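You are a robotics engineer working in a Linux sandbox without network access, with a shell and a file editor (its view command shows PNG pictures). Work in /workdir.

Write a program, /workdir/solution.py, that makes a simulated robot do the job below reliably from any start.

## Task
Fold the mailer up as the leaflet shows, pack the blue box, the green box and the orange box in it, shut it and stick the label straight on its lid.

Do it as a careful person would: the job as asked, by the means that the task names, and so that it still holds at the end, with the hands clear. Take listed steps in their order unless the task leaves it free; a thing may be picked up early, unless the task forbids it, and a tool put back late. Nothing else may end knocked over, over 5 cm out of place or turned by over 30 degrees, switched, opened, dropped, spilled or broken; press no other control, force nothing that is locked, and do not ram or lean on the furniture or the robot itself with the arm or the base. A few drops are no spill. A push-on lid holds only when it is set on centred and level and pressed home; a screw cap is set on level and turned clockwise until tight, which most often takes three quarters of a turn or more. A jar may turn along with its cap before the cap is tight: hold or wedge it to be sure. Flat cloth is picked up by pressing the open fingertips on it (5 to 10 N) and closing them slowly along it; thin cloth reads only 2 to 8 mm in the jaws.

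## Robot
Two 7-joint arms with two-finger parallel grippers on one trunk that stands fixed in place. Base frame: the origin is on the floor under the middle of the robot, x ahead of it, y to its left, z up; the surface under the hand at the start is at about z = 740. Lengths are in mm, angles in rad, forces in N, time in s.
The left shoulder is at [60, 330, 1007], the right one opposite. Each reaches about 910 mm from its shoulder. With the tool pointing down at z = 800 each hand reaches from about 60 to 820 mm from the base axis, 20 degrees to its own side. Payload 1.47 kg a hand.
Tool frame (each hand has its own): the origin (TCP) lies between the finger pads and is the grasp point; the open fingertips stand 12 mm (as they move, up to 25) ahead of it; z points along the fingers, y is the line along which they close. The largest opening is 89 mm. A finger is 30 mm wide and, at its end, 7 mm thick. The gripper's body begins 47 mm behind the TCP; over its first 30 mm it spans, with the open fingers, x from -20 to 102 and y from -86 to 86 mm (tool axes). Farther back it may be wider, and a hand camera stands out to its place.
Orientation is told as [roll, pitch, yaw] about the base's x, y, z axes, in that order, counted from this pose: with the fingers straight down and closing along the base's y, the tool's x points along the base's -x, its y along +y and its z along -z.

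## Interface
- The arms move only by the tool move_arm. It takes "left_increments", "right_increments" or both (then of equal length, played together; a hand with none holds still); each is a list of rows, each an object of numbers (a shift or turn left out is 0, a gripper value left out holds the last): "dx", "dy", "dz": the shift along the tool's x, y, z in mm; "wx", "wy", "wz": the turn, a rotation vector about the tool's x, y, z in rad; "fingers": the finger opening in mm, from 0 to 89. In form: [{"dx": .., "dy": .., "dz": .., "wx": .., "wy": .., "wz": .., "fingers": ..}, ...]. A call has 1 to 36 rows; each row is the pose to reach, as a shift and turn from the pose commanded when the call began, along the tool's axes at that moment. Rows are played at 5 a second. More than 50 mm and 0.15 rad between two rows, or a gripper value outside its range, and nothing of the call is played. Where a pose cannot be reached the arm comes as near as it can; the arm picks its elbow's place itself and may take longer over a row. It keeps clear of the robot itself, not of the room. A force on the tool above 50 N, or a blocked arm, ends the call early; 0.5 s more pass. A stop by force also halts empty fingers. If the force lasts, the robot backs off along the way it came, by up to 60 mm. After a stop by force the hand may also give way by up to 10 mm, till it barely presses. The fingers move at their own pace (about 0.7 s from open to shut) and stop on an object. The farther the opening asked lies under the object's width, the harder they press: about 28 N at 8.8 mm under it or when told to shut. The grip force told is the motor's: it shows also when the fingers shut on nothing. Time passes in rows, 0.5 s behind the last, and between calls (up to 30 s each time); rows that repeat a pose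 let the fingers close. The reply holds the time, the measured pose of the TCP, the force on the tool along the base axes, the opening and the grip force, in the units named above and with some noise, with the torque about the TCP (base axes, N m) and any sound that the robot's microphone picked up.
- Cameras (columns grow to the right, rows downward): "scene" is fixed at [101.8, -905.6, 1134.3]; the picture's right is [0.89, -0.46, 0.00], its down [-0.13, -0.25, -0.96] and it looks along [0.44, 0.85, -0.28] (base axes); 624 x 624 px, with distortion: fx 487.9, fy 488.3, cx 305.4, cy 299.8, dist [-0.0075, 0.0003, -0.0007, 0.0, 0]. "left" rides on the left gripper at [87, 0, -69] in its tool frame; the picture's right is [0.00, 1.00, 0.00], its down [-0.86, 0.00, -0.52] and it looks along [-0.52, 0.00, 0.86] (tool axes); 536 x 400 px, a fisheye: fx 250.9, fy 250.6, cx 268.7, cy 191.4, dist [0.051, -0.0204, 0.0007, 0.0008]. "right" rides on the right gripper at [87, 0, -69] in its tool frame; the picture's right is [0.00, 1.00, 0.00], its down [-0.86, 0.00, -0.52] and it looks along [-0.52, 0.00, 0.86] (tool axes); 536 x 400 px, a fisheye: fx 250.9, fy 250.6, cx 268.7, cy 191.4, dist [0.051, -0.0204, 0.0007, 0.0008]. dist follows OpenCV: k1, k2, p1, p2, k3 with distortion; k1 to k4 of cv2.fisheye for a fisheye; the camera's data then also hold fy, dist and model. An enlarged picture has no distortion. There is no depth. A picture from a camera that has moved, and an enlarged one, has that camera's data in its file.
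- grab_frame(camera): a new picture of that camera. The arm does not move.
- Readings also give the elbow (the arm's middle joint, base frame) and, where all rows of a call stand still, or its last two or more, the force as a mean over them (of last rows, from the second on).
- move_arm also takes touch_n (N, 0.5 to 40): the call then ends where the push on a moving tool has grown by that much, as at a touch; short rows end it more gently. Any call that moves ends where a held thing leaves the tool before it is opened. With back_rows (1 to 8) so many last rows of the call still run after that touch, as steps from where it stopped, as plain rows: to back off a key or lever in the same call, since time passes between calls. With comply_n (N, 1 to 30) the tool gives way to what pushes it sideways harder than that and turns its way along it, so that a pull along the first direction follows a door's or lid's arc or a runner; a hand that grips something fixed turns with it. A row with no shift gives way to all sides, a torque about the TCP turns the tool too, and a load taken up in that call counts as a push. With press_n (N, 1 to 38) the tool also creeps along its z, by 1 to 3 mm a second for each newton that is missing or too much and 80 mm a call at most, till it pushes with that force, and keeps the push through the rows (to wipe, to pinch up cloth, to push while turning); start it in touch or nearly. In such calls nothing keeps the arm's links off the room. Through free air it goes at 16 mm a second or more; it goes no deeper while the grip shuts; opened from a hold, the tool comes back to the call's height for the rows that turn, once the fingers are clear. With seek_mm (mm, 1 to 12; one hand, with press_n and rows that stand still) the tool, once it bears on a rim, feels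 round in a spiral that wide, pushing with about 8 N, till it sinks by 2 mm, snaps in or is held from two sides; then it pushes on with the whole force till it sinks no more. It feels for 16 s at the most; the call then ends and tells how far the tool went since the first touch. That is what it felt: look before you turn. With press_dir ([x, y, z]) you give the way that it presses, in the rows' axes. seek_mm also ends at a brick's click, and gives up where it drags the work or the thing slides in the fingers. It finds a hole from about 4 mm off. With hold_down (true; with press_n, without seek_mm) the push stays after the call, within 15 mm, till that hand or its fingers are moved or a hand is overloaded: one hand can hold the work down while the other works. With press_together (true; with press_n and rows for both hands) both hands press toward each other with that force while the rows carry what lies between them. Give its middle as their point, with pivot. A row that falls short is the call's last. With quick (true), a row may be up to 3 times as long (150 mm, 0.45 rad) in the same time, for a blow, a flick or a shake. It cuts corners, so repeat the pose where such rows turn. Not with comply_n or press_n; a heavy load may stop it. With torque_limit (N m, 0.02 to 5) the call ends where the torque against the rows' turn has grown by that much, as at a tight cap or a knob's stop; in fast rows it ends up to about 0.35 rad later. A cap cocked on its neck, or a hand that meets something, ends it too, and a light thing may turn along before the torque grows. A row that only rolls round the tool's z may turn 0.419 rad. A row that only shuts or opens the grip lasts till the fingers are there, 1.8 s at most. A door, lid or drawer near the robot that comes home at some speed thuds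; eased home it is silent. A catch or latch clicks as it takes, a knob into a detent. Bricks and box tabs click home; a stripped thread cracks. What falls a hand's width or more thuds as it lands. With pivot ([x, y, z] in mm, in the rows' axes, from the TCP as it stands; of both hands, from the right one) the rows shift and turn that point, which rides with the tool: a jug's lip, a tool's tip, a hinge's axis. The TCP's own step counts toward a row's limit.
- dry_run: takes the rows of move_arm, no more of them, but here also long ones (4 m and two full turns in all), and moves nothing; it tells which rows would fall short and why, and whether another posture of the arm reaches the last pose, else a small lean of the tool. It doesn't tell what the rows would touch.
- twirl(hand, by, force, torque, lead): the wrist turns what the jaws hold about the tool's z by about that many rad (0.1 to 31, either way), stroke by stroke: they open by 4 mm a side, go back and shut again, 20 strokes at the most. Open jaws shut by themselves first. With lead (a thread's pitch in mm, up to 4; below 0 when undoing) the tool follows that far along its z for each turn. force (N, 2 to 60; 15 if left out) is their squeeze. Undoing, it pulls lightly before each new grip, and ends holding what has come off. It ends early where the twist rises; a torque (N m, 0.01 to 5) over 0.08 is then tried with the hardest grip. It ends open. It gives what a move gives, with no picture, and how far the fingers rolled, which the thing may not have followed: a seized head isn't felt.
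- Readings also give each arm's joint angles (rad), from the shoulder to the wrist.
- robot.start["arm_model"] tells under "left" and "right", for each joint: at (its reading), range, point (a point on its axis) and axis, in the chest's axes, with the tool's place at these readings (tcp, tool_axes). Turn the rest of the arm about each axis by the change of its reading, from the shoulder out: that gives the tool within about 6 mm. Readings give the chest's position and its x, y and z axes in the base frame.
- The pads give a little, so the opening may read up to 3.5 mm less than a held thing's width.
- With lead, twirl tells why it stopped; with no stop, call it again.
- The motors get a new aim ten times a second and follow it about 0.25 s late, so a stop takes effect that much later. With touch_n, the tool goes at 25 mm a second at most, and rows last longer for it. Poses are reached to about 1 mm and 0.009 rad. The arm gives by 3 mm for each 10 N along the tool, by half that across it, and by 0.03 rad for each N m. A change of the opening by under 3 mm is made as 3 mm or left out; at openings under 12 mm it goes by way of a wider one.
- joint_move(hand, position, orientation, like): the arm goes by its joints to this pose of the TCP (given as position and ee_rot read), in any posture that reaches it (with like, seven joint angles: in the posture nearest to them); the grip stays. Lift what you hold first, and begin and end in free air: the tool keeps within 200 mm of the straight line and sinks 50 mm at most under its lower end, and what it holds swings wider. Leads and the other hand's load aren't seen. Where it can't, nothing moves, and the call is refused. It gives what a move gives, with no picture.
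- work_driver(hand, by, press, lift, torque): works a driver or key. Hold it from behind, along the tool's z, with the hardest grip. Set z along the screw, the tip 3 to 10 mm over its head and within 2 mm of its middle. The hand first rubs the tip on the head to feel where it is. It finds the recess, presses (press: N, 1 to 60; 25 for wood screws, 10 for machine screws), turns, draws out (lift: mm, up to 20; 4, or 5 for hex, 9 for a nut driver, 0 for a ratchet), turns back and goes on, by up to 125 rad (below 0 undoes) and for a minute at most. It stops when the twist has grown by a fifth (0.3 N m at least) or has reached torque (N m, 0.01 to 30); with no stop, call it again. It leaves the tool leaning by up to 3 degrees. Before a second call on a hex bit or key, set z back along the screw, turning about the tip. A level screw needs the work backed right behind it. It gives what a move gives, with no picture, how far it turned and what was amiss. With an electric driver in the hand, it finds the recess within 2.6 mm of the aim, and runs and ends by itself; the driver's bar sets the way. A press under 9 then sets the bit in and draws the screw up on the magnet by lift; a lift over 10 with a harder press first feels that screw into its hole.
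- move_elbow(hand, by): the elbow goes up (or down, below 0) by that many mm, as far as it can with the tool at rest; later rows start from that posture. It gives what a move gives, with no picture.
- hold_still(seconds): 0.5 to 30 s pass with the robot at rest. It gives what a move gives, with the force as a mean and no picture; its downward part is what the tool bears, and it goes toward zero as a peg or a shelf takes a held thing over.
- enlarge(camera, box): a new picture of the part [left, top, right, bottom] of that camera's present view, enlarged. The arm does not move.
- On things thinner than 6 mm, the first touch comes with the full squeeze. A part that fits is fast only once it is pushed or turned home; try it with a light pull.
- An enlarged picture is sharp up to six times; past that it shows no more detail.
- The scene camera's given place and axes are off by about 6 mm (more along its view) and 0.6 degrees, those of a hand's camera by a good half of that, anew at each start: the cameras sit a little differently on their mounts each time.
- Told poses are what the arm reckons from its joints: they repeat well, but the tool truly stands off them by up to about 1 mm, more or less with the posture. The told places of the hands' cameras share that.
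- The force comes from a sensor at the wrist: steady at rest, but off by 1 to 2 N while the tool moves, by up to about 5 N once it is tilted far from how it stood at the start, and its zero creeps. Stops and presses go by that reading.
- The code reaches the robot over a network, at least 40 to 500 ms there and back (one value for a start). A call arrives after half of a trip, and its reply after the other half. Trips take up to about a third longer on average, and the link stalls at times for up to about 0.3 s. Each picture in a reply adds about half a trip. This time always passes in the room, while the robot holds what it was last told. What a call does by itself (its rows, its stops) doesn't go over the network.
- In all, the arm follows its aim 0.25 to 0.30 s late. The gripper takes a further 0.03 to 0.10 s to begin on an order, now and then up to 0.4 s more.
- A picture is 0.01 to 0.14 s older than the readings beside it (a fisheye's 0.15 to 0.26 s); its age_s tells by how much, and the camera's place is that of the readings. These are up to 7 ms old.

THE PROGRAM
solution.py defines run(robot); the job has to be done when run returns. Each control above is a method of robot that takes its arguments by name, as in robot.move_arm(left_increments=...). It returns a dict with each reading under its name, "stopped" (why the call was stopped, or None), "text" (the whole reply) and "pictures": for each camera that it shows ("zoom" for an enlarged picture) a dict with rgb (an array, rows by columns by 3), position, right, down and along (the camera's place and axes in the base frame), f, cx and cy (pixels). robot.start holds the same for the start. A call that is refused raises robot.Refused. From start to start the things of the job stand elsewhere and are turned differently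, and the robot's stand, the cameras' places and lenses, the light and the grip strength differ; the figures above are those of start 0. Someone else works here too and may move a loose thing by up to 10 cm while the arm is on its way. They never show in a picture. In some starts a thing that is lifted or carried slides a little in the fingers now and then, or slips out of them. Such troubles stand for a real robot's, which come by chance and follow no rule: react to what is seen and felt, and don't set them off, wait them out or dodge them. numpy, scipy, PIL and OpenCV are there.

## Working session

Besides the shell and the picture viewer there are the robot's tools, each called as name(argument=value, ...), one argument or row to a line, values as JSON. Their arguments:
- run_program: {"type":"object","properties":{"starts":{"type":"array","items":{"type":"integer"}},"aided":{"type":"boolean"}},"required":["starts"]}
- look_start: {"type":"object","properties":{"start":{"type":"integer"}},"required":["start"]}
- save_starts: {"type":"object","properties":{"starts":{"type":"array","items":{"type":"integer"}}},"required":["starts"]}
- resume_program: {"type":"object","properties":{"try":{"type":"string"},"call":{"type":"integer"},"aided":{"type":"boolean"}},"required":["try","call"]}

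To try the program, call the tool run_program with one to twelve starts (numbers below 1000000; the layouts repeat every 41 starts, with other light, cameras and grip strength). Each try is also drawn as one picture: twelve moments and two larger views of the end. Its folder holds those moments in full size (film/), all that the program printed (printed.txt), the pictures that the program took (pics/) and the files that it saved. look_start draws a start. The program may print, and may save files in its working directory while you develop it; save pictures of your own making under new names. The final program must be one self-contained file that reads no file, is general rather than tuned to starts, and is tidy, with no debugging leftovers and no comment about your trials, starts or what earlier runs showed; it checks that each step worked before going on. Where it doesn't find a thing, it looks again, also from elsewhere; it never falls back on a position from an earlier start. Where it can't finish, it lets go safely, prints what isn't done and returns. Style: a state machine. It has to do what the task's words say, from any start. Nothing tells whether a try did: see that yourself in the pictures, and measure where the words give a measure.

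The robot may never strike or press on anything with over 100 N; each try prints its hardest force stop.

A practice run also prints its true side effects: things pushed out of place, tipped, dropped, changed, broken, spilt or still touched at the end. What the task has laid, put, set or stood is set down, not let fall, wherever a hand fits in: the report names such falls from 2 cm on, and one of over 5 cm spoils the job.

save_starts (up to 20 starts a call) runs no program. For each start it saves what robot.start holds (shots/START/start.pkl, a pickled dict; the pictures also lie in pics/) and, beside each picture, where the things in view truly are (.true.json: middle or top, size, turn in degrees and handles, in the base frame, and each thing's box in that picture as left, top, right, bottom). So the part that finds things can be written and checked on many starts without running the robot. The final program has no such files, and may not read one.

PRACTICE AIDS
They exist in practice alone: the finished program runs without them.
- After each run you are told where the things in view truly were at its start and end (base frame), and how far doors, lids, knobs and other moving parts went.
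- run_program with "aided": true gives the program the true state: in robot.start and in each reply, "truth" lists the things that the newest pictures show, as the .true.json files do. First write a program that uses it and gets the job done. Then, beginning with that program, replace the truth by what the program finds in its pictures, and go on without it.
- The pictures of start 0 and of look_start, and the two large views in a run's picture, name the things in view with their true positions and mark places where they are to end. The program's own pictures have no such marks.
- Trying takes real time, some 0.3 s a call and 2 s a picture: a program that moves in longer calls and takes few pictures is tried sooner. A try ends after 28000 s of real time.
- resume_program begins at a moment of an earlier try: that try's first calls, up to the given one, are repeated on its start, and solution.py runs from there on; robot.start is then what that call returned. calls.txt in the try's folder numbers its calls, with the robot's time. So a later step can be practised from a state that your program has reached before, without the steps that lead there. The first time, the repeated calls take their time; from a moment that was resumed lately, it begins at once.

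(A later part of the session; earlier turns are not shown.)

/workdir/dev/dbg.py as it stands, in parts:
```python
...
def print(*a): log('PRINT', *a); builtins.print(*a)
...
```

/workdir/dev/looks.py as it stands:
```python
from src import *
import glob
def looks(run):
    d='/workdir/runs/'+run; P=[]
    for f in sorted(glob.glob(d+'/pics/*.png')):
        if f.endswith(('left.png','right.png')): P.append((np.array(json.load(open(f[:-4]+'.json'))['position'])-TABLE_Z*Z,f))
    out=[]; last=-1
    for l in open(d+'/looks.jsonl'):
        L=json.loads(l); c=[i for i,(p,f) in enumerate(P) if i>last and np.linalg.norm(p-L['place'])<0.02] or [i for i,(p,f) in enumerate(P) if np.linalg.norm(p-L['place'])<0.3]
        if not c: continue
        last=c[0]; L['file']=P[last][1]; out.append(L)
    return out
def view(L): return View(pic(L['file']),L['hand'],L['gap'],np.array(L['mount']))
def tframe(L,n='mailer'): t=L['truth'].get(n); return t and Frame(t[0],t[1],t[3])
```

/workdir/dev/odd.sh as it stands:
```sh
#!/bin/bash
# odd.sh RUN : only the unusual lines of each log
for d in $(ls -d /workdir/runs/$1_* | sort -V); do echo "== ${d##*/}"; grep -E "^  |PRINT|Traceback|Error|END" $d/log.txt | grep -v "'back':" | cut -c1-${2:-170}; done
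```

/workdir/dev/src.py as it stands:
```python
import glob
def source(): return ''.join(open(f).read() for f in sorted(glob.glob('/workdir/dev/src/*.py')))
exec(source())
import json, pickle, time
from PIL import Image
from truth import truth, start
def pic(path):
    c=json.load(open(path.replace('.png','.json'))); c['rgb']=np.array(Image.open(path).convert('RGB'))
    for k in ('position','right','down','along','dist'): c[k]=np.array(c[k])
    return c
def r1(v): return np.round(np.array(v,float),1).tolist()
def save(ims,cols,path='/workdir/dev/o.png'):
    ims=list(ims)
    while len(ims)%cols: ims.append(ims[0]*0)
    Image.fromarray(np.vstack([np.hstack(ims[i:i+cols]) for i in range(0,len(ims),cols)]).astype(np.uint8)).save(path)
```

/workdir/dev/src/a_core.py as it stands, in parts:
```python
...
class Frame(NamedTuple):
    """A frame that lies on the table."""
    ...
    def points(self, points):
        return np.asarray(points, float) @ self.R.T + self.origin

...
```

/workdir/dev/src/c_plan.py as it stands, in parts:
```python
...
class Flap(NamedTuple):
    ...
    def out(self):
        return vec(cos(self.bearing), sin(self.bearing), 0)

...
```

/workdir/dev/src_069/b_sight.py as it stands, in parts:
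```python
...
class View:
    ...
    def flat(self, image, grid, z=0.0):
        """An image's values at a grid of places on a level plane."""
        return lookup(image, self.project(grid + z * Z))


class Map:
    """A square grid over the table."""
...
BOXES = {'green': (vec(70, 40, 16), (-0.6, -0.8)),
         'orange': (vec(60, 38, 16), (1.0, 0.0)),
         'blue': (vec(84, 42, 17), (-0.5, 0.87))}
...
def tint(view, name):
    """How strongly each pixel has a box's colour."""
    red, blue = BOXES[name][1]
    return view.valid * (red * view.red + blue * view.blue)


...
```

run_program(
  starts=[23,25,26,27,28,29,30,31],
  aided=true,
)

```text
start 23: the program ran to its end; ended at 1641 s after 840 calls; force stops 0; side effects: none; picture: runs/070_start23/film.png
truly, at the start (base frame, mm): mailer middle [557.0, -158.0, 742.0], turned -31.0 degrees; blue box middle [725.0, 228.0, 748.0], turned -161.0 degrees; mailer inside top [559.0, -155.0, 743.0], turned -31.0 degrees; green box middle [526.0, 176.0, 748.0], turned 135.0 degrees; orange box middle [595.0, 283.0, 748.0], turned 13.0 degrees; label middle [650.0, -397.0, 800.0], turned -65.0 degrees; mailer front wall middle [512.0, -233.0, 742.0], turned to -0.0 degrees (shut 90.0, open 0.0); mailer left front ear middle [416.0, -174.0, 742.0], turned to -0.0 degrees (shut 90.0, open 0.0); mailer right front ear middle [610.0, -289.0, 742.0], turned to -0.0 degrees (shut 90.0, open 0.0); mailer left outer wall middle [446.0, -92.0, 742.0], turned to -0.0 degrees (shut 90.0, open 0.0); mailer left wall top middle [413.0, -72.0, 742.0], turned to 0.0 degrees (shut 90.0, open 0.0); mailer right outer wall middle [668.0, -224.0, 742.0], turned to 0.0 degrees (shut 90.0, open 0.0);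 mailer left lid wing middle [552.0, 45.0, 742.0], turned to 0.1 degrees (shut 90.0, open 0.0); mailer left inner wall middle [380.0, -53.0, 742.0], turned to 0.0 degrees (shut 90.0, open 0.0); mailer back wall middle [602.0, -83.0, 741.0], turned to 0.0 degrees (shut 90.0, open 0.0); label feeder middle [694.0, -377.0, 775.0], turned -65.0 degrees
truly, at the end (base frame, mm): mailer middle [467.0, 39.0, 741.0], turned -89.0 degrees; blue box middle [469.0, -8.0, 751.0], turned 0.0 degrees; mailer inside top [471.0, 39.0, 743.0], turned -89.0 degrees; green box middle [610.0, 214.0, 748.0], turned 12.0 degrees; orange box middle [595.0, 283.0, 748.0], turned 13.0 degrees; label middle [650.0, -397.0, 800.0], turned -65.0 degrees; mailer tuck flap middle [526.0, 40.0, 944.0], turned to -3.5 degrees (shut 90.0, open 0.0); mailer lid middle [521.0, 40.0, 862.0], turned to -1.4 degrees (shut 90.0, open 0.0); mailer right lid wing middle [522.0, -68.0, 862.0], turned to 0.4 degrees (shut 90.0, open 0.0); mailer right wall top middle [468.0, -51.0, 812.0], turned to 93.8 degrees (shut 90.0, open 0.0); mailer left lid wing middle [520.0, 148.0, 862.0], turned to 0.1 degrees (shut 90.0, open 0.0); mailer left wall top middle [466.0, 130.0, 813.0], turned to 88.5 degrees (shut 90.0, open 0.0); mailer right inner wall middle [468.0, -47.0, 777.0], turned to 85.6 degrees (shut 90.0, open 0.0); mailer right front ear middle [439.0, -51.0, 776.0], turned to 89.5 degrees (shut 90.0, open 0.0); mailer front wall middle [415.0, 39.0, 777.0], turned to 89.4 degrees (shut 90.0, open 0.0); mailer right outer wall middle [468.0, -54.0, 777.0], turned to 89.6 degrees (shut 90.0, open 0.0)
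truly, parts that move: mailer front wall turns from 90 (shut) to 0 (open) degrees: -0 at the start, -0 to 137.7 on the way, 89.4 at the end; mailer left front ear turns from 90 (shut) to 0 (open) degrees: -0 at the start, -5.5 to 160 on the way, 89.4 at the end; mailer right front ear turns from 90 (shut) to 0 (open) degrees: -0 at the start, -5.5 to 159.3 on the way, 89.5 at the end; mailer left outer wall turns from 90 (shut) to 0 (open) degrees: -0 at the start, -0 to 90 on the way, 89.6 at the end; mailer left wall top turns from 90 (shut) to 0 (open) degrees: 0 at the start, 0 to 92.8 on the way, 88.5 at the end; mailer right outer wall turns from 90 (shut) to 0 (open) degrees: 0 at the start, -0.2 to 90.4 on the way, 89.6 at the end; mailer left lid wing turns from 90 (shut) to 0 (open) degrees: 0.1 at the start, 0.1 to 0.2 on the way, 0.1 at the end; mailer left inner wall turns from 90 (shut) to 0 (open) degrees: 0 at the start, 0 to 110 on the way, 90.9 at the end
Trying to pack the boxes: the blue box has slipped from the fingers.
Trying to pack the boxes: the blue box has slipped from the fingers.
Trying to pack the boxes: the blue box lies close to the mailer.
Trying to pack the boxes: the blue box lies close to the mailer.
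Trying to pack the boxes: the green box has slipped from the fingers.
Trying to pack the boxes: the blue box lies close to the mailer.
Trying to pack the boxes: the green box is out of reach.
Trying to pack the boxes: the blue box lies close to the mailer.
Trying to pack the boxes: the blue box lies close to the mailer.
Trying to pack the boxes: the blue box lies close to the mailer.
Trying to pack the boxes: the blue box lies close to the mailer.
Not done: pack the boxes, fold in the tuck flap, fold in the right wing, fold in the left wing, shut the lid, take the label, stick the label on, inspect the label.

start 25: the program ran to its end; ended at 277 s after 158 calls; force stops 0; side effects: none; picture: runs/070_start25/film.png
truly, at the start (base frame, mm): mailer middle [640.0, 14.0, 741.0], turned 53.0 degrees; blue box middle [463.0, 423.0, 748.0], turned -21.0 degrees; mailer inside top [637.0, 16.0, 743.0], turned 53.0 degrees; green box middle [487.0, 328.0, 748.0], turned -74.0 degrees; orange box middle [634.0, 360.0, 748.0], turned -86.0 degrees; label middle [550.0, -260.0, 800.0], turned -87.0 degrees; mailer tuck flap middle [436.0, 166.0, 741.0], turned to -0.0 degrees (shut 90.0, open 0.0); mailer right lid wing middle [567.0, 203.0, 741.0], turned to 0.0 degrees (shut 90.0, open 0.0); mailer left lid wing middle [438.0, 30.0, 741.0], turned to 0.0 degrees (shut 90.0, open 0.0); mailer left back ear middle [504.0, -25.0, 741.0], turned to 0.0 degrees (shut 90.0, open 0.0); mailer lid middle [502.0, 117.0, 741.0], turned to -0.0 degrees (shut 90.0, open 0.0); mailer left inner wall middle [517.0, -151.0, 741.0], turned to -0.0 degrees (shut 90.0, open 0.0); mailer left wall top middle [540.0, -121.0, 741.0], turned to -0.0 degrees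 (shut 90.0, open 0.0); mailer left outer wall middle [563.0, -90.0, 741.0], turned to -0.0 degrees (shut 90.0, open 0.0); mailer right back ear middle [639.0, 155.0, 741.0], turned to 0.0 degrees (shut 90.0, open 0.0); mailer back wall middle [570.0, 66.0, 741.0], turned to -0.0 degrees (shut 90.0, open 0.0)
truly, at the end (base frame, mm): mailer middle [639.0, 14.0, 742.0], turned 53.0 degrees; blue box middle [539.0, 419.0, 748.0], turned 0.0 degrees; mailer inside top [636.0, 16.0, 743.0], turned 53.0 degrees; green box middle [730.0, 301.0, 748.0], turned 180.0 degrees; orange box middle [634.0, 360.0, 748.0], turned -86.0 degrees; label middle [550.0, -260.0, 800.0], turned -87.0 degrees; mailer front wall middle [685.0, -21.0, 776.0], turned to 81.1 degrees (shut 90.0, open 0.0); mailer right front ear middle [753.0, 69.0, 775.0], turned to -1.0 degrees (shut 90.0, open 0.0); mailer back wall middle [570.0, 66.0, 742.0], turned to 0.0 degrees (shut 90.0, open 0.0); mailer left front ear middle [617.0, -111.0, 775.0], turned to -1.0 degrees (shut 90.0, open 0.0); mailer right back ear middle [639.0, 155.0, 742.0], turned to 0.0 degrees (shut 90.0, open 0.0); mailer right outer wall middle [717.0, 117.0, 742.0], turned to 0.0 degrees (shut 90.0, open 0.0); mailer lid middle [502.0, 118.0, 742.0], turned to -0.0 degrees (shut 90.0, open 0.0); mailer left back ear middle [503.0, -25.0, 742.0], turned to 0.0 degrees (shut 90.0, open 0.0); mailer right lid wing middle [568.0, 204.0, 742.0], turned to 0.0 degrees (shut 90.0, open 0.0); mailer right wall top middle [741.0, 148.0, 742.0], turned to -0.0 degrees (shut 90.0, open 0.0)
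truly, parts that move: mailer tuck flap turns from 90 (shut) to 0 (open) degrees: -0 at the start, -0 to -0 on the way, -0 at the end; mailer right lid wing turns from 90 (shut) to 0 (open) degrees: 0 at the start, 0 to 0 on the way, 0 at the end; mailer left lid wing turns from 90 (shut) to 0 (open) degrees: 0 at the start, 0 to 0 on the way, -0 at the end; mailer left back ear turns from 90 (shut) to 0 (open) degrees: 0 at the start, 0 to 0 on the way, 0 at the end; mailer lid turns from 90 (shut) to 0 (open) degrees: -0 at the start, -0 to -0 on the way, -0 at the end; mailer left inner wall turns from 90 (shut) to 0 (open) degrees: -0 at the start, -0 to -0 on the way, -0 at the end; mailer left wall top turns from 90 (shut) to 0 (open) degrees: -0 at the start, -0 to -0 on the way, -0 at the end; mailer left outer wall turns from 90 (shut) to 0 (open) degrees: -0 at the start, -0 to 0.1 on the way, 0 at the end
Trying to fold the front wall and the tuck flap: the arm cannot reach.
Trying to fold the front wall and the tuck flap: the arm cannot reach.
Trying to fold the front wall and the tuck flap: the arm cannot reach.
Trying to fold the front wall and the tuck flap: the arm cannot reach.
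Trying to fold the front wall and the tuck flap: the arm cannot reach.
Not done: fold the front wall and the tuck flap, fold the right back ear, fold the left back ear, fold the right front ear, fold the left front ear, raise the back wall and lock the right side, lock the left side, slide the tray out, pack the boxes, fold in the tuck flap, fold in the right wing, fold in the left wing, shut the lid, take the label, stick the label on, inspect the label.

start 26: the program ran to its end; ended at 1755 s after 862 calls; force stops 0; side effects: sp lenses was dropped, not set down; sp springs was dropped, not set down; green box was let fall 11 cm into its place; orange box was let fall 10 cm into its place; picture: runs/070_start26/film.png
truly, at the start (base frame, mm): mailer middle [509.0, -77.0, 741.0], turned 93.0 degrees; blue box middle [558.0, 295.0, 748.0], turned 78.0 degrees; mailer inside top [505.0, -77.0, 743.0], turned 93.0 degrees; green box middle [640.0, 157.0, 748.0], turned 1.0 degrees; orange box middle [402.0, 125.0, 748.0], turned -129.0 degrees; label middle [380.0, -357.0, 800.0], turned -92.0 degrees; mailer left back ear middle [428.0, -193.0, 741.0], turned to 0.0 degrees (shut 90.0, open 0.0); mailer left lid wing middle [342.0, -193.0, 741.0], turned to 0.0 degrees (shut 90.0, open 0.0); label feeder middle [428.0, -359.0, 775.0], turned -92.0 degrees; mailer left outer wall middle [515.0, -206.0, 741.0], turned to -0.0 degrees (shut 90.0, open 0.0); mailer left wall top middle [516.0, -244.0, 741.0], turned to -0.0 degrees (shut 90.0, open 0.0); mailer left inner wall middle [518.0, -282.0, 741.0], turned to -0.0 degrees (shut 90.0, open 0.0); mailer back wall middle [422.0, -81.0, 741.0], turned to -0.0 degrees (shut 90.0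, open 0.0); mailer lid middle [337.0, -85.0, 741.0], turned to -0.0 degrees (shut 90.0, open 0.0); mailer right inner wall middle [500.0, 129.0, 741.0], turned to -0.0 degrees (shut 90.0, open 0.0); mailer right wall top middle [501.0, 91.0, 741.0], turned to -0.0 degrees (shut 90.0, open 0.0)
truly, at the end (base frame, mm): mailer middle [459.0, 32.0, 741.0], turned -90.0 degrees; label middle [458.0, 13.0, 812.0], turned -92.0 degrees; label feeder middle [428.0, -359.0, 775.0], turned -92.0 degrees; mailer left wall top middle [458.0, 122.0, 813.0], turned to 89.3 degrees (shut 90.0, open 0.0)
truly, parts that move: mailer left back ear turns from 90 (shut) to 0 (open) degrees: 0 at the start, 0 to 166.2 on the way, 89.5 at the end; mailer left lid wing turns from 90 (shut) to 0 (open) degrees: 0 at the start, 0 to 168.1 on the way, 94.6 at the end; mailer left outer wall turns from 90 (shut) to 0 (open) degrees: -0 at the start, -0 to 90.4 on the way, 89.6 at the end; mailer left wall top turns from 90 (shut) to 0 (open) degrees: -0 at the start, -0 to 93.7 on the way, 89.3 at the end; mailer left inner wall turns from 90 (shut) to 0 (open) degrees: -0 at the start, -0 to 110.6 on the way, 90.1 at the end; mailer back wall turns from 90 (shut) to 0 (open) degrees: -0 at the start, -0.1 to 91.1 on the way, 91.1 at the end; mailer lid turns from 90 (shut) to 0 (open) degrees: -0 at the start, -4.3 to 91.5 on the way, 91.5 at the end; mailer right inner wall turns from 90 (shut) to 0 (open) degrees: -0 at the start, -0 to 110.7 on the way, 99.7 at the end
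Trying to pack the boxes: the blue box has slipped from the fingers.
Trying to pack the boxes: the blue box has slipped from the fingers.
Trying to pack the boxes: the green box has slipped from the fingers.
Trying to pack the boxes: the green box has slipped from the fingers.
Trying to pack the boxes: the orange box has slipped from the fingers.
Trying to pack the boxes: the fingers have missed the orange box.

start 27: the program ran to its end; ended at 1882 s after 878 calls; force stops 0; side effects: sp lenses was dropped, not set down; green box was let fall 10 cm into its place; picture: runs/070_start27/film.png
truly, at the start (base frame, mm): mailer middle [518.0, 43.0, 741.0], turned -96.0 degrees; blue box middle [406.0, 435.0, 748.0], turned -158.0 degrees; mailer inside top [522.0, 43.0, 743.0], turned -96.0 degrees; green box middle [290.0, 376.0, 748.0], turned 144.0 degrees; orange box middle [289.0, 239.0, 748.0], turned 17.0 degrees; label middle [254.0, -280.0, 800.0], turned -107.0 degrees; mailer left inner wall middle [540.0, 248.0, 741.0], turned to -0.0 degrees (shut 90.0, open 0.0); mailer left wall top middle [536.0, 210.0, 741.0], turned to -0.0 degrees (shut 90.0, open 0.0); mailer left front ear middle [445.0, 164.0, 741.0], turned to -0.0 degrees (shut 90.0, open 0.0); mailer left outer wall middle [532.0, 171.0, 741.0], turned to -0.0 degrees (shut 90.0, open 0.0); mailer right front ear middle [421.0, -60.0, 741.0], turned to -0.0 degrees (shut 90.0, open 0.0); mailer front wall middle [432.0, 52.0, 741.0], turned to 0.0 degrees (shut 90.0, open 0.0); mailer right outer wall middle [504.0, -85.0, 741.0], turned to -0.0 degrees (shut 90.0, open 0.0); mailer right wall top middle [500.0, -124.0, 741.0], turned to -0.0 degrees (shut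 90.0, open 0.0); mailer right inner wall middle [496.0, -162.0, 741.0], turned to -0.0 degrees (shut 90.0, open 0.0); mailer left back ear middle [615.0, 146.0, 741.0], turned to 0.0 degrees (shut 90.0, open 0.0)
truly, at the end (base frame, mm): mailer middle [458.0, 29.0, 741.0], turned -90.0 degrees; label middle [459.0, 9.0, 812.0], turned -91.0 degrees; label feeder middle [301.0, -294.0, 775.0], turned -107.0 degrees; mailer leaflet middle [670.0, -340.0, 873.0], turned -84.0 degrees; mailer left wall top middle [458.0, 119.0, 813.0], turned to 84.6 degrees (shut 90.0, open 0.0)
truly, parts that move: mailer left inner wall turns from 90 (shut) to 0 (open) degrees: -0 at the start, -0 to 110.1 on the way, 94.8 at the end; mailer left wall top turns from 90 (shut) to 0 (open) degrees: -0 at the start, -0 to 88.3 on the way, 84.6 at the end; mailer left front ear turns from 90 (shut) to 0 (open) degrees: -0 at the start, -6.3 to 157.8 on the way, 89.5 at the end; mailer left outer wall turns from 90 (shut) to 0 (open) degrees: -0 at the start, -0 to 90.3 on the way, 89.6 at the end; mailer right front ear turns from 90 (shut) to 0 (open) degrees: -0 at the start, -6.3 to 160.2 on the way, 89.5 at the end; mailer front wall turns from 90 (shut) to 0 (open) degrees: 0 at the start, 0 to 138.1 on the way, 89.3 at the end; mailer right outer wall turns from 90 (shut) to 0 (open) degrees: -0 at the start, -0 to 90.4 on the way, 89.6 at the end; mailer right wall top turns from 90 (shut) to 0 (open) degrees: -0 at the start, -0.1 to 87.1 on the way, 87 at the end
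Trying to pack the boxes: the blue box has slipped from the fingers.
Trying to pack the boxes: the blue box has slipped from the fingers.
Trying to pack the boxes: the green box has slipped from the fingers.
Trying to pack the boxes: the green box has slipped from the fingers.
Trying to pack the boxes: the orange box has slipped from the fingers.

start 28: the program ran to its end; ended at 1960 s after 873 calls; force stops 0; side effects: sp lenses was dropped, not set down; sp springs was dropped, not set down; green box was let fall 11 cm into its place; orange box was let fall 11 cm into its place; picture: runs/070_start28/film.png
truly, at the start (base frame, mm): mailer middle [549.0, -107.0, 741.0], turned -45.0 degrees; blue box middle [388.0, 170.0, 748.0], turned 90.0 degrees; mailer inside top [552.0, -104.0, 743.0], turned -45.0 degrees; green box middle [683.0, 242.0, 748.0], turned 12.0 degrees; orange box middle [589.0, 251.0, 748.0], turned 172.0 degrees; label middle [484.0, -440.0, 800.0], turned -90.0 degrees; mailer left inner wall middle [404.0, 39.0, 741.0], turned to -0.0 degrees (shut 90.0, open 0.0); mailer left back ear middle [531.0, 33.0, 741.0], turned to 0.0 degrees (shut 90.0, open 0.0); mailer left wall top middle [431.0, 12.0, 741.0], turned to -0.0 degrees (shut 90.0, open 0.0); mailer left lid wing middle [595.0, 90.0, 741.0], turned to 0.0 degrees (shut 90.0, open 0.0); mailer left outer wall middle [458.0, -15.0, 741.0], turned to -0.0 degrees (shut 90.0, open 0.0); mailer front wall middle [487.0, -168.0, 741.0], turned to 0.0 degrees (shut 90.0, open 0.0); mailer left front ear middle [409.0, -87.0, 741.0], turned to -0.0 degrees (shut 90.0, open 0.0); mailer back wall middle [611.0, -46.0, 741.0], turned to -0.0 degrees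 (shut 90.0, open 0.0); mailer lid middle [672.0, 14.0, 741.0], turned to -0.0 degrees (shut 90.0, open 0.0); mailer right front ear middle [567.0, -247.0, 741.0], turned to -0.0 degrees (shut 90.0, open 0.0)
truly, at the end (base frame, mm): mailer middle [458.0, 29.0, 741.0], turned -90.0 degrees; label middle [456.0, 8.0, 812.0], turned -90.0 degrees; label feeder middle [532.0, -440.0, 775.0], turned -90.0 degrees; mailer left wall top middle [459.0, 119.0, 813.0], turned to 85.2 degrees (shut 90.0, open 0.0)
truly, parts that move: mailer left inner wall turns from 90 (shut) to 0 (open) degrees: -0 at the start, -0 to 110 on the way, 94.2 at the end; mailer left back ear turns from 90 (shut) to 0 (open) degrees: 0 at the start, 0 to 164.9 on the way, 89.5 at the end; mailer left wall top turns from 90 (shut) to 0 (open) degrees: -0 at the start, -0 to 90.4 on the way, 85.2 at the end; mailer left lid wing turns from 90 (shut) to 0 (open) degrees: 0 at the start, 0 to 166.7 on the way, 93.3 at the end; mailer left outer wall turns from 90 (shut) to 0 (open) degrees: -0 at the start, -0 to 90.3 on the way, 89.6 at the end; mailer front wall turns from 90 (shut) to 0 (open) degrees: 0 at the start, 0 to 139.3 on the way, 89.3 at the end; mailer left front ear turns from 90 (shut) to 0 (open) degrees: -0 at the start, -8.6 to 157.6 on the way, 89.5 at the end; mailer back wall turns from 90 (shut) to 0 (open) degrees: -0 at the start, -0.1 to 91.1 on the way, 91.1 at the end
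Trying to pack the boxes: the blue box has slipped from the fingers.
Trying to pack the boxes: the blue box has slipped from the fingers.
Trying to pack the boxes: the green box has slipped from the fingers.
Trying to pack the boxes: the green box has slipped from the fingers.
Trying to pack the boxes: the orange box has slipped from the fingers.
Trying to pack the boxes: the fingers have missed the orange box.

start 29: the program ran to its end; ended at 1928 s after 881 calls; force stops 0; side effects: sp lenses was dropped, not set down; sp springs was dropped, not set down; green box was let fall 10 cm into its place; orange box was let fall 11 cm into its place; picture: runs/070_start29/film.png
truly, at the start (base frame, mm): mailer middle [604.0, 1.0, 741.0], turned 175.0 degrees; blue box middle [455.0, 197.0, 748.0], turned -48.0 degrees; mailer inside top [604.0, -2.0, 743.0], turned 175.0 degrees; green box middle [567.0, 251.0, 748.0], turned -166.0 degrees; orange box middle [391.0, 299.0, 748.0], turned -12.0 degrees; label middle [365.0, -305.0, 800.0], turned -93.0 degrees; mailer right front ear middle [499.0, 97.0, 741.0], turned to -0.0 degrees (shut 90.0, open 0.0); mailer right lid wing middle [481.0, -160.0, 741.0], turned to 0.0 degrees (shut 90.0, open 0.0); label feeder middle [413.0, -308.0, 775.0], turned -93.0 degrees; mailer right back ear middle [484.0, -74.0, 741.0], turned to 0.0 degrees (shut 90.0, open 0.0); mailer front wall middle [612.0, 88.0, 741.0], turned to 0.0 degrees (shut 90.0, open 0.0); mailer lid middle [589.0, -170.0, 741.0], turned to -0.0 degrees (shut 90.0, open 0.0); mailer right wall top middle [437.0, 16.0, 741.0], turned to -0.0 degrees (shut 90.0, open 0.0); mailer tuck flap middle [581.0, -252.0, 741.0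], turned to -0.0 degrees (shut 90.0, open 0.0); mailer right outer wall middle [475.0, 13.0, 741.0], turned to -0.0 degrees (shut 90.0, open 0.0); mailer back wall middle [596.0, -85.0, 741.0], turned to -0.0 degrees (shut 90.0, open 0.0)
truly, at the end (base frame, mm): mailer middle [458.0, 31.0, 741.0], turned -90.0 degrees; label middle [458.0, 11.0, 812.0], turned -91.0 degrees; label feeder middle [413.0, -308.0, 775.0], turned -93.0 degrees; mailer left wall top middle [458.0, 122.0, 813.0], turned to 89.0 degrees (shut 90.0, open 0.0)
truly, parts that move: mailer right front ear turns from 90 (shut) to 0 (open) degrees: -0 at the start, -7.5 to 162.2 on the way, 89.5 at the end; mailer right lid wing turns from 90 (shut) to 0 (open) degrees: 0 at the start, 0 to 165.7 on the way, 94.1 at the end; mailer right back ear turns from 90 (shut) to 0 (open) degrees: 0 at the start, 0 to 167 on the way, 89.5 at the end; mailer front wall turns from 90 (shut) to 0 (open) degrees: 0 at the start, 0 to 138.7 on the way, 89.3 at the end; mailer lid turns from 90 (shut) to 0 (open) degrees: -0 at the start, -4.7 to 91.5 on the way, 91.5 at the end; mailer right wall top turns from 90 (shut) to 0 (open) degrees: -0 at the start, -0 to 85.4 on the way, 83.2 at the end; mailer tuck flap turns from 90 (shut) to 0 (open) degrees: -0 at the start, -35.6 to 115.1 on the way, 88.1 at the end; mailer right outer wall turns from 90 (shut) to 0 (open) degrees: -0 at the start, -0 to 90.4 on the way, 89.7 at the end
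Trying to pack the boxes: the blue box has slipped from the fingers.
Trying to pack the boxes: the blue box has slipped from the fingers.
Trying to pack the boxes: the green box has slipped from the fingers.
Trying to pack the boxes: the green box has slipped from the fingers.
Trying to pack the boxes: the orange box has slipped from the fingers.
Trying to pack the boxes: the fingers have missed the orange box.

start 30: the program ran to its end; ended at 1787 s after 817 calls; force stops 0; side effects: sp springs was dropped, not set down; orange box was let fall 11 cm into its place; picture: runs/070_start30/film.png
truly, at the start (base frame, mm): mailer middle [457.0, 5.0, 741.0], turned -180.0 degrees; blue box middle [492.0, 349.0, 748.0], turned 75.0 degrees; mailer inside top [457.0, 1.0, 743.0], turned -180.0 degrees; green box middle [324.0, 176.0, 748.0], turned 155.0 degrees; orange box middle [508.0, 227.0, 748.0], turned 48.0 degrees; label middle [384.0, -340.0, 800.0], turned -90.0 degrees; mailer front wall middle [457.0, 92.0, 741.0], turned to 0.0 degrees (shut 90.0, open 0.0); mailer lid middle [457.0, -167.0, 741.0], turned to -0.0 degrees (shut 90.0, open 0.0); mailer back wall middle [457.0, -82.0, 741.0], turned to -0.0 degrees (shut 90.0, open 0.0); mailer left front ear middle [570.0, 91.0, 741.0], turned to -0.0 degrees (shut 90.0, open 0.0); mailer right front ear middle [344.0, 90.0, 741.0], turned to -0.0 degrees (shut 90.0, open 0.0); mailer right lid wing middle [349.0, -167.0, 741.0], turned to 0.0 degrees (shut 90.0, open 0.0); mailer right back ear middle [344.0, -81.0, 741.0], turned to 0.0 degrees (shut 90.0, open 0.0); mailer tuck flap middle [457.0, -249.0, 741.0], turned to -0.0 degrees (shut 90.0, open 0.0); mailer left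 lid wing middle [565.0, -166.0, 741.0], turned to 0.0 degrees (shut 90.0, open 0.0); mailer left back ear middle [570.0, -80.0, 741.0], turned to 0.0 degrees (shut 90.0, open 0.0)
truly, at the end (base frame, mm): mailer middle [463.0, 29.0, 741.0], turned -90.0 degrees; label middle [463.0, 8.0, 812.0], turned -91.0 degrees; label feeder middle [432.0, -340.0, 775.0], turned -90.0 degrees; mailer left wall top middle [462.0, 119.0, 813.0], turned to 86.6 degrees (shut 90.0, open 0.0)
truly, parts that move: mailer front wall turns from 90 (shut) to 0 (open) degrees: 0 at the start, 0 to 139.2 on the way, 89.3 at the end; mailer lid turns from 90 (shut) to 0 (open) degrees: -0 at the start, -4.6 to 91.5 on the way, 91.5 at the end; mailer back wall turns from 90 (shut) to 0 (open) degrees: -0 at the start, -0.1 to 91.1 on the way, 91.1 at the end; mailer left front ear turns from 90 (shut) to 0 (open) degrees: -0 at the start, -8.4 to 160.6 on the way, 89.5 at the end; mailer right front ear turns from 90 (shut) to 0 (open) degrees: -0 at the start, -8.4 to 159.7 on the way, 89.5 at the end; mailer right lid wing turns from 90 (shut) to 0 (open) degrees: 0 at the start, 0 to 164.9 on the way, 93.6 at the end; mailer right back ear turns from 90 (shut) to 0 (open) degrees: 0 at the start, 0 to 166.7 on the way, 89.5 at the end; mailer tuck flap turns from 90 (shut) to 0 (open) degrees: -0 at the start, -36.1 to 115.6 on the way, 88.1 at the end
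Trying to pack the boxes: the blue box has slipped from the fingers.
Trying to pack the boxes: the blue box has slipped from the fingers.
Trying to pack the boxes: the green box has slipped from the fingers.
Trying to pack the boxes: the green box has slipped from the fingers.
Trying to pack the boxes: the orange box has slipped from the fingers.
Trying to pack the boxes: the fingers have missed the orange box.

start 31: the program ran to its end; ended at 1917 s after 895 calls; force stops 0; side effects: sp lenses was dropped, not set down; sp springs was dropped, not set down; green box was let fall 11 cm into its place; orange box was let fall 9 cm into its place; picture: runs/070_start31/film.png
truly, at the start (base frame, mm): mailer middle [507.0, -55.0, 741.0], turned 170.0 degrees; blue box middle [304.0, 164.0, 748.0], turned -172.0 degrees; mailer inside top [507.0, -59.0, 743.0], turned 170.0 degrees; green box middle [509.0, 313.0, 748.0], turned -90.0 degrees; orange box middle [531.0, 134.0, 748.0], turned -88.0 degrees; label middle [268.0, -369.0, 800.0], turned -72.0 degrees; mailer right front ear middle [410.0, 49.0, 741.0], turned to -0.0 degrees (shut 90.0, open 0.0); mailer back wall middle [493.0, -141.0, 741.0], turned to -0.0 degrees (shut 90.0, open 0.0); mailer right back ear middle [382.0, -120.0, 741.0], turned to 0.0 degrees (shut 90.0, open 0.0); mailer lid middle [478.0, -225.0, 741.0], turned to -0.0 degrees (shut 90.0, open 0.0); mailer right lid wing middle [372.0, -206.0, 741.0], turned to 0.0 degrees (shut 90.0, open 0.0); mailer front wall middle [522.0, 31.0, 741.0], turned to 0.0 degrees (shut 90.0, open 0.0); mailer right outer wall middle [380.0, -33.0, 741.0], turned to -0.0 degrees (shut 90.0, open 0.0); mailer tuck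 flap middle [465.0, -305.0, 741.0], turned to -0.0 degrees (shut 90.0, open 0.0); mailer right wall top middle [342.0, -26.0, 741.0], turned to -0.0 degrees (shut 90.0, open 0.0); mailer left back ear middle [604.0, -158.0, 741.0], turned to 0.0 degrees (shut 90.0, open 0.0)
truly, at the end (base frame, mm): mailer middle [459.0, 28.0, 741.0], turned -90.0 degrees; label middle [459.0, 8.0, 812.0], turned -91.0 degrees; label feeder middle [314.0, -354.0, 775.0], turned -72.0 degrees; mailer left wall top middle [459.0, 118.0, 813.0], turned to 84.5 degrees (shut 90.0, open 0.0)
truly, parts that move: mailer right front ear turns from 90 (shut) to 0 (open) degrees: -0 at the start, -7.8 to 161.2 on the way, 89.5 at the end; mailer back wall turns from 90 (shut) to 0 (open) degrees: -0 at the start, -0.1 to 91.1 on the way, 91.1 at the end; mailer right back ear turns from 90 (shut) to 0 (open) degrees: 0 at the start, 0 to 166.1 on the way, 89.5 at the end; mailer lid turns from 90 (shut) to 0 (open) degrees: -0 at the start, -4.7 to 91.5 on the way, 91.5 at the end; mailer right lid wing turns from 90 (shut) to 0 (open) degrees: 0 at the start, 0 to 164.5 on the way, 93.7 at the end; mailer front wall turns from 90 (shut) to 0 (open) degrees: 0 at the start, 0 to 138.9 on the way, 89.3 at the end; mailer right outer wall turns from 90 (shut) to 0 (open) degrees: -0 at the start, -0 to 90.4 on the way, 89.7 at the end; mailer tuck flap turns from 90 (shut) to 0 (open) degrees: -0 at the start, -36.1 to 115.5 on the way, 88.1 at the end
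Trying to pack the boxes: the blue box has slipped from the fingers.
Trying to pack the boxes: the blue box has slipped from the fingers.
Trying to pack the boxes: the green box has slipped from the fingers.
Trying to pack the boxes: the green box has slipped from the fingers.
Trying to pack the boxes: the orange box has slipped from the fingers.
Trying to pack the boxes: the fingers have missed the orange box.
```

```bash
cd /workdir; dev/odd.sh 070 150 | grep -v "slipped\|  box #"
```

```text
== 070_start23
  carried blue l 5 gap 35.0
  carried green l 5 gap 33.0
  look #147 True 0.67 288 [-0.8, -3.9, -0.3]  
  look #180 True 0.65 260 [-1.2, -4.6, 0.4]  
  NOTE #328 move_arm seat_tab:1614 ['heard: click']
  NOTE #360 move_arm seat_tab:1618 ['heard: click']
  DROP blue wall [-115, 20, 8, 89]
  NOTE #477 move_arm carry:1419 ['heard: thud']
  DROP blue in [-4, 0, 11, 88]
  carried blue l 5 gap 35.0
PRINT Trying to pack the boxes: the blue box lies close to the mailer.
PRINT Trying to pack the boxes: the blue box lies close to the mailer.
  DROP green next [-213, 138, 16, 100]
PRINT Trying to pack the boxes: the blue box lies close to the mailer.
  carried green l 5 gap 63.0
PRINT Trying to pack the boxes: the green box is out of reach.
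PRINT Trying to pack the boxes: the blue box lies close to the mailer.
PRINT Trying to pack the boxes: the blue box lies close to the mailer.
PRINT Trying to pack the boxes: the blue box lies close to the mailer.
PRINT Trying to pack the boxes: the blue box lies close to the mailer.
PRINT Not done: pack the boxes, fold in the tuck flap, fold in the right wing, fold in the left wing, shut the lid, take the label, stick the label on
END t1640 #840 {'blue': [47, 1, 11, 89], 'green': [-172, 146, 8, 101], 'orange': [-242, 132, 8, 102], 'label': [439, 175, 60, 24]}
== 070_start25
  carried green l 5 gap 33.0
  carried blue l 5 gap 35.0
  NOTE #83 move_arm fold:1473 ['right hand out of reach, approached as far as the arm can: row 5 (row 5: the arm is stretched; short by 7.0 mm and 0.0
  NOTE #84 move_arm fold:1473 ['right hand out of reach, approached as far as the arm can: row 1 (row 1: the arm is stretched; short by 6.0 mm and 0.0
  NOTE #85 move_arm fold:1473 ['right hand out of reach, approached as far as the arm can: row 1 (row 1: the arm is stretched; short by 6.0 mm and 0.0
  NOTE #86 move_arm fold:1473 ['right hand out of reach, approached as far as the arm can: row 1 (row 1: the arm is stretched; short by 11.0 mm and 0.
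  NOTE #108 move_arm grab_flap:1504 ['left hand out of reach, approached as far as the arm can: row 6 (row 6: the arm is stretched; short by 27.0 mm a
PRINT Trying to fold the front wall and the tuck flap: the arm cannot reach.
  NOTE #112 move_arm release:1305 ['left hand out of reach, approached as far as the arm can: row 1 (row 1: the arm is stretched; short by 33.0 mm and
  NOTE #119 move_arm grab_flap:1504 ['left hand out of reach, approached as far as the arm can: row 6 (row 6: the arm is stretched; short by 28.0 mm a
PRINT Trying to fold the front wall and the tuck flap: the arm cannot reach.
  NOTE #123 move_arm release:1305 ['left hand out of reach, approached as far as the arm can: row 1 (row 1: the arm is stretched; short by 36.0 mm and
  NOTE #129 move_arm grab_flap:1504 ['left hand out of reach, approached as far as the arm can: row 13 (row 13: the arm is stretched; short by 28.0 mm
PRINT Trying to fold the front wall and the tuck flap: the arm cannot reach.
  NOTE #133 move_arm release:1305 ['left hand out of reach, approached as far as the arm can: row 1 (row 1: the arm is stretched; short by 36.0 mm and
  NOTE #140 move_arm grab_flap:1504 ['left hand out of reach, approached as far as the arm can: row 6 (row 6: the arm is stretched; short by 28.0 mm a
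PRINT Trying to fold the front wall and the tuck flap: the arm cannot reach.
  NOTE #144 move_arm release:1305 ['left hand out of reach, approached as far as the arm can: row 1 (row 1: the arm is stretched; short by 36.0 mm and
  NOTE #151 move_arm grab_flap:1504 ['left hand out of reach, approached as far as the arm can: row 6 (row 6: the arm is stretched; short by 26.0 mm a
PRINT Trying to fold the front wall and the tuck flap: the arm cannot reach.
  NOTE #155 move_arm release:1305 ['left hand out of reach, approached as far as the arm can: row 1 (row 1: the arm is stretched; short by 35.0 mm and
PRINT Not done: fold the front wall and the tuck flap, fold the right back ear, fold the left back ear, fold the right front ear, fold the left front 
END t277 #158 {'blue': [263, 324, 8, -53], 'green': [284, 100, 8, 127], 'orange': [273, 212, 8, -139], 'label': [-272, -94, 60, -140]}
== 070_start26
  carried green l 5 gap 33.0
  carried blue l 5 gap 35.0
  carried orange l 5 gap 31.0
  look #108 True 0.76 168 [-0.0, -4.7, -0.4]  
  look #119 True 0.74 114 [-1.3, -3.9, -0.7]  
  NOTE #341 move_arm seat_tab:1618 ['heard: click']
  NOTE #382 move_arm seat_tab:1618 ['heard: click']
  NOTE #428 move_arm carry:1419 ['heard: thud']
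  DROP blue wall [-133, -1, 8, -92]
  NOTE #484 move_arm carry:1419 ['heard: thud']
  DROP blue in [-8, -1, 11, -89]
  carried blue l 5 gap 35.0
  DROP green next [-304, 258, 17, 87]
  carried green l 5 gap 63.0
  NOTE #615 move_arm carry:1419 ['heard: thud']
  DROP green in [-20, -2, 11, 90]
  carried green l 5 gap 33.0
  NOTE #665 move_arm carry:1419 ['heard: thud']
  DROP orange in [-8, -2, 11, 89]
PRINT Trying to pack the boxes: the fingers have missed the orange box.
  held right seen [1.5, -1.4] 1.2 true [0.9, -0.9, 57.9] 0.3 grip [-0.9, 0.3, -0.0] [0, 1, 0]
END t1755 #862 {'blue': [47, 1, 11, -89], 'green': [-48, 0, 11, 90], 'orange': [-7, -1, 11, 90], 'label': [19, -1, 72, -2]}
== 070_start27
  carried blue l 5 gap 35.0
  carried orange l 5 gap 31.0
  carried green l 5 gap 33.0
  NOTE #343 move_arm seat_tab:1614 ['heard: click']
  NOTE #374 move_arm seat_tab:1614 ['heard: click']
  NOTE #424 move_arm carry:1419 ['heard: thud']
  DROP blue wall [-120, 0, 8, -93]
  NOTE #481 move_arm carry:1419 ['heard: thud']
  DROP blue in [-5, 3, 11, -91]
  carried blue l 5 gap 35.0
  DROP green next [-322, 137, 16, 90]
  carried green l 5 gap 63.0
  NOTE #614 move_arm carry:1419 ['heard: thud']
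  DROP green in [-17, -1, 11, 87]
  carried green l 5 gap 33.0
  DROP orange in [-172, 1, 8, 91]
  carried orange l 6 gap 31.0
  held right seen [-0.1, -2.5] 1.7 true [-0.2, -2.9, 57.6] 0.1 grip [0.7, 0.7, -0.0] [-1, 1, 0]
END t1881 #878 {'blue': [52, 1, 11, -90], 'green': [-52, 2, 11, 90], 'orange': [0, 1, 11, 90], 'label': [20, 1, 72, -1]}
== 070_start28
  carried green l 5 gap 33.0
  carried orange l 5 gap 31.0
  carried blue l 5 gap 35.0
  NOTE #353 move_arm seat_tab:1618 ['heard: click']
  NOTE #389 move_arm seat_tab:1618 ['heard: click']
  NOTE #439 move_arm carry:1419 ['heard: thud']
  DROP blue wall [-119, 1, 8, 88]
  NOTE #496 move_arm carry:1419 ['heard: thud']
  DROP blue in [-5, 3, 11, 89]
  carried blue l 5 gap 35.0
  DROP green next [-332, 141, 16, 90]
  carried green l 5 gap 63.0
  NOTE #624 move_arm carry:1419 ['heard: thud']
  DROP green in [-16, 2, 11, 89]
  carried green l 5 gap 33.0
  DROP orange in [-6, 2, 11, 93]
PRINT Trying to pack the boxes: the fingers have missed the orange box.
  held right seen [1.8, -1.6] 1.2 true [2.0, -0.2, 58.2] 0.1 grip [-0.9, 0.5, -0.0] [1, 1, 0]
END t1959 #873 {'blue': [50, 2, 11, 92], 'green': [-45, 3, 11, 89], 'orange': [-3, 2, 11, 91], 'label': [21, -2, 72, 0]}
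== 070_start29
  carried green l 5 gap 33.0
  carried blue l 5 gap 35.0
  carried orange l 5 gap 31.0
  NOTE #350 move_arm seat_tab:1614 ['heard: click']
  NOTE #390 move_arm seat_tab:1614 ['heard: click']
  NOTE #436 move_arm carry:1419 ['heard: thud']
  DROP blue wall [-133, -1, 8, -92]
  NOTE #492 move_arm carry:1419 ['heard: thud']
  DROP blue in [-7, 1, 11, -90]
  carried blue l 5 gap 35.0
  DROP green next [-304, 250, 17, 91]
  carried green l 5 gap 63.0
  NOTE #631 move_arm carry:1419 ['heard: thud']
  DROP green in [-20, -3, 11, 89]
  carried green l 5 gap 33.0
  NOTE #682 move_arm carry:1419 ['heard: thud']
  DROP orange in [-8, 0, 11, -91]
PRINT Trying to pack the boxes: the fingers have missed the orange box.
  held right seen [1.4, -1.0] 1.1 true [1.4, -0.8, 57.7] 0.7 grip [-0.9, 0.3, -0.0] [0, 1, 0]
END t1928 #881 {'blue': [47, 2, 11, -89], 'green': [-49, 1, 11, 90], 'orange': [-8, 2, 11, -90], 'label': [20, 0, 72, -1]}
== 070_start30
  carried orange l 5 gap 31.0
  carried blue l 5 gap 35.0
  carried green l 5 gap 33.0
  NOTE #344 move_arm seat_tab:1614 ['heard: click']
  NOTE #375 move_arm seat_tab:1614 ['heard: click']
  DROP blue wall [-376, 114, 8, -53]
  NOTE #459 move_arm carry:1419 ['heard: thud']
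  DROP blue in [-5, -1, 11, -90]
  carried blue l 5 gap 35.0
  DROP green next [-280, 167, 16, 87]
  carried green l 5 gap 63.0
  DROP green in [-10, 3, 11, -90]
  carried green l 5 gap 33.0
  DROP orange in [-5, 0, 11, -94]
PRINT Trying to pack the boxes: the fingers have missed the orange box.
  held right seen [0.6, 0.0] 0.7 true [-0.0, 1.3, 57.7] 0.2 grip [-0.9, 0.3, -0.0] [0, 1, 0]
END t1786 #817 {'blue': [48, 2, 11, -89], 'green': [-47, 1, 11, -89], 'orange': [-5, 1, 11, -93], 'label': [21, 0, 72, -1]}
== 070_start31
  carried orange l 5 gap 31.0
  carried green l 5 gap 63.0
  carried green l 5 gap 33.0
  carried blue l 5 gap 35.0
  NOTE #367 move_arm seat_tab:1614 ['heard: click']
  NOTE #398 move_arm seat_tab:1614 ['heard: click']
  DROP blue wall [-105, 0, 118, 91]
  look #481 True 0.94 283 [38.3, -1.5, -0.2]  
  DROP blue in [-295, -2, 8, 90]
  carried blue l 6 gap 35.0
  DROP green next [-317, 146, 8, 92]
  carried green l 5 gap 63.0
  NOTE #648 move_arm carry:1419 ['heard: thud']
  DROP green in [-14, -3, 11, 90]
  carried green l 5 gap 33.0
  NOTE #698 move_arm carry:1419 ['heard: thud']
  DROP orange in [-1, 0, 11, 85]
PRINT Trying to pack the boxes: the fingers have missed the orange box.
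  held right seen [0.6, -3.1] 1.0 true [1.3, -0.8, 57.6] -0.0 grip [-0.9, 0.3, -0.0] [0, 1, 0]
END t1916 #895 {'blue': [51, 1, 11, 91], 'green': [-53, 1, 11, 89], 'orange': [1, 1, 11, 86], 'label': [20, 0, 72, -1]}
```

```bash
cd /workdir/dev; python - <<'E'
from looks import *
import glob
ims=[]
for r in sorted(glob.glob('/workdir/runs/070_start*'))+sorted(glob.glob('/workdir/runs/068_start*')):
    r=r.split('/')[-1]; out=[]
    Ls=[L for L in looks(r) if L['by'][-3:]==['pack','look','view']]
    for L in Ls[-2:]:
        v=view(L); m=Frame(*L['guess']); floor=Map(-84,85,-48,49,2)
        T={n:v.flat(tint(v,n),m.points(floor.grid),20) for n in BOXES}
        out.append(' '.join('%s:%d/%.2f'%(n[0],(T[n]>0.35).sum()*4,np.sort(T[n].ravel())[-150]) for n in BOXES))
    print(r,out)
    if r in('070_start23','070_start26') : ims.append(np.array(Image.open(L['file']).convert('RGB')))
save(ims,2)
E
OMP_NUM_THREADS=1 python mock.py -v 25 2>&1 | grep -v "^carry" | cut -c1-200 | tail -32
```

```text
070_start23 ['g:0/0.16 o:0/0.23 b:364/0.31', 'g:0/0.16 o:0/0.24 b:388/0.31']
070_start25 []
070_start26 ['g:1396/0.48 o:1592/0.54 b:820/0.37', 'g:1444/0.50 o:1708/0.56 b:792/0.37']
070_start27 ['g:1456/0.49 o:0/0.22 b:680/0.36', 'g:1404/0.48 o:1668/0.55 b:664/0.36']
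070_start28 ['g:1508/0.50 o:1728/0.57 b:648/0.36', 'g:1564/0.49 o:1676/0.55 b:604/0.35']
070_start29 ['g:1460/0.49 o:1644/0.54 b:564/0.35', 'g:1560/0.49 o:1740/0.57 b:612/0.35']
070_start30 ['g:1700/0.52 o:1652/0.57 b:848/0.38', 'g:1544/0.52 o:1696/0.58 b:840/0.38']
070_start31 ['g:1504/0.48 o:1756/0.56 b:3200/0.52', 'g:1500/0.48 o:1712/0.56 b:3236/0.53']
068_start11 ['g:1484/0.50 o:0/0.23 b:636/0.36', 'g:1604/0.52 o:1848/0.58 b:704/0.37']
068_start12 ['g:1396/0.46 o:0/0.19 b:796/0.38', 'g:1432/0.48 o:1692/0.56 b:872/0.39']
068_start13 ['g:0/0.14 o:0/0.23 b:0/-0.32', 'g:0/0.13 o:0/0.22 b:0/-0.32']
068_start14 ['g:1644/0.54 o:0/0.23 b:692/0.37', 'g:1756/0.55 o:1828/0.59 b:760/0.38']
068_start15 ['g:0/0.15 o:0/0.24 b:0/-0.35', 'g:0/0.15 o:0/0.24 b:0/-0.34']
068_start16 ['g:1480/0.51 o:0/0.22 b:760/0.37', 'g:1572/0.51 o:1668/0.56 b:856/0.39']
068_start17 ['g:1408/0.49 o:0/0.22 b:584/0.35', 'g:1412/0.46 o:1736/0.57 b:564/0.35']
068_start18 ['g:0/0.16 o:0/0.25 b:0/-0.36', 'g:0/0.16 o:0/0.25 b:0/-0.36']
068_start19 ['g:0/0.14 o:0/0.23 b:0/-0.34', 'g:0/0.14 o:0/0.23 b:0/-0.34']
068_start20 ['g:1636/0.51 o:0/0.23 b:796/0.38', 'g:1624/0.53 o:1856/0.60 b:852/0.38']
068_start22 ['g:1492/0.50 o:0/0.22 b:660/0.36', 'g:1536/0.52 o:1808/0.56 b:708/0.36']
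068_start4 ['g:1548/0.51 o:0/0.22 b:804/0.38', 'g:1636/0.52 o:1832/0.59 b:904/0.40']
easiest:1290 right 60.0 [1.1, 0.7, -0.1, 0.8, -0.1, 1.7, -0.9]
easiest:1290 right 64.2 [0.8, 0.9, 0.6, 0.6, 2.7, -1.5, -0.7]
easiest:1290 left 0.0 [0.8, -0.3, -0.8, 2.0, -0.0, 1.3, 1.9]
easiest:1290 left 0.0 [-0.9, -0.2, 0.9, 1.9, -0.1, 1.4, -1.3]
easiest:1290 right 60.0 [1.1, 0.8, 0.0, 0.8, -0.2, 1.6, -1.6]
easiest:1290 right 64.2 [0.9, 0.8, 0.4, 0.8, -0.1, 1.6, 1.5]
easiest:1290 left 0.0 [-0.0, -0.4, -0.2, 2.2, 0.0, 1.2, 2.5]
easiest:1290 left 0.1 [-1.3, -0.1, 1.1, 1.8, -0.0, 1.6, -0.6]
easiest:1290 right 11.3 [0.7, 0.6, -0.4, 1.0, 0.2, 1.6, -0.5]
easiest:1290 right 38.4 [-0.2, 1.1, 1.8, 1.0, -1.3, 2.0, -3.0]
easiest:1290 left 0.9 [0.4, 0.5, 0.0, 1.0, -0.0, 1.6, 1.4]
easiest:1290 left 52.0 [-0.0, 0.9, 1.4, 1.0, -0.9, 1.8, -1.3]
easiest:1290 right 60.5 [1.0, 0.8, 0.1, 0.7, -0.3, 1.5, -2.0]
easiest:1290 right 65.8 [1.1, 1.1, -1.0, 0.6, -1.8, -1.6, -2.3]
easiest:1290 left 0.5 [-1.6, 1.0, 2.0, 1.9, -1.0, 1.6, -2.6]
easiest:1290 left 0.4 [-1.1, 0.5, 1.2, 1.4, -0.4, 1.8, 0.1]
easiest:1290 right 60.0 [0.6, 0.8, 0.3, 0.8, -0.1, 1.6, 0.9]
easiest:1290 right 60.0 [0.8, 0.8, -0.1, 0.8, -0.1, 1.3, -2.4]
easiest:1290 left 64.9 [-0.3, 1.1, 1.7, 0.7, 1.8, -1.6, -2.6]
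easiest:1290 left 0.4 [-0.6, 0.9, 1.4, 1.1, -1.0, 1.6, -2.7]
easiest:1290 right 60.0 [0.9, 0.8, -0.1, 0.8, -0.1, 1.6, -0.7]
easiest:1290 right 64.2 [0.6, 0.8, 0.4, 0.8, -0.2, 1.4, -3.0]
easiest:1290 left 14.0 [0.6, 0.6, -1.2, 1.3, 0.8, 1.7, 1.2]
easiest:1290 left 0.2 [0.8, 0.6, -1.2, 1.3, 0.4, 1.5, -1.8]
25 t982 n415 jm65 cpu29  grab_flap:1504 left short 26 [ 0.5  1.2 -0.3  0.3  0.3  1.7  1.3]; grab_flap:1506 left short 20 [ 0.6  1.  -0.3  0.7  0.3  1.5  1.3]; [0.4, -0.9]
```

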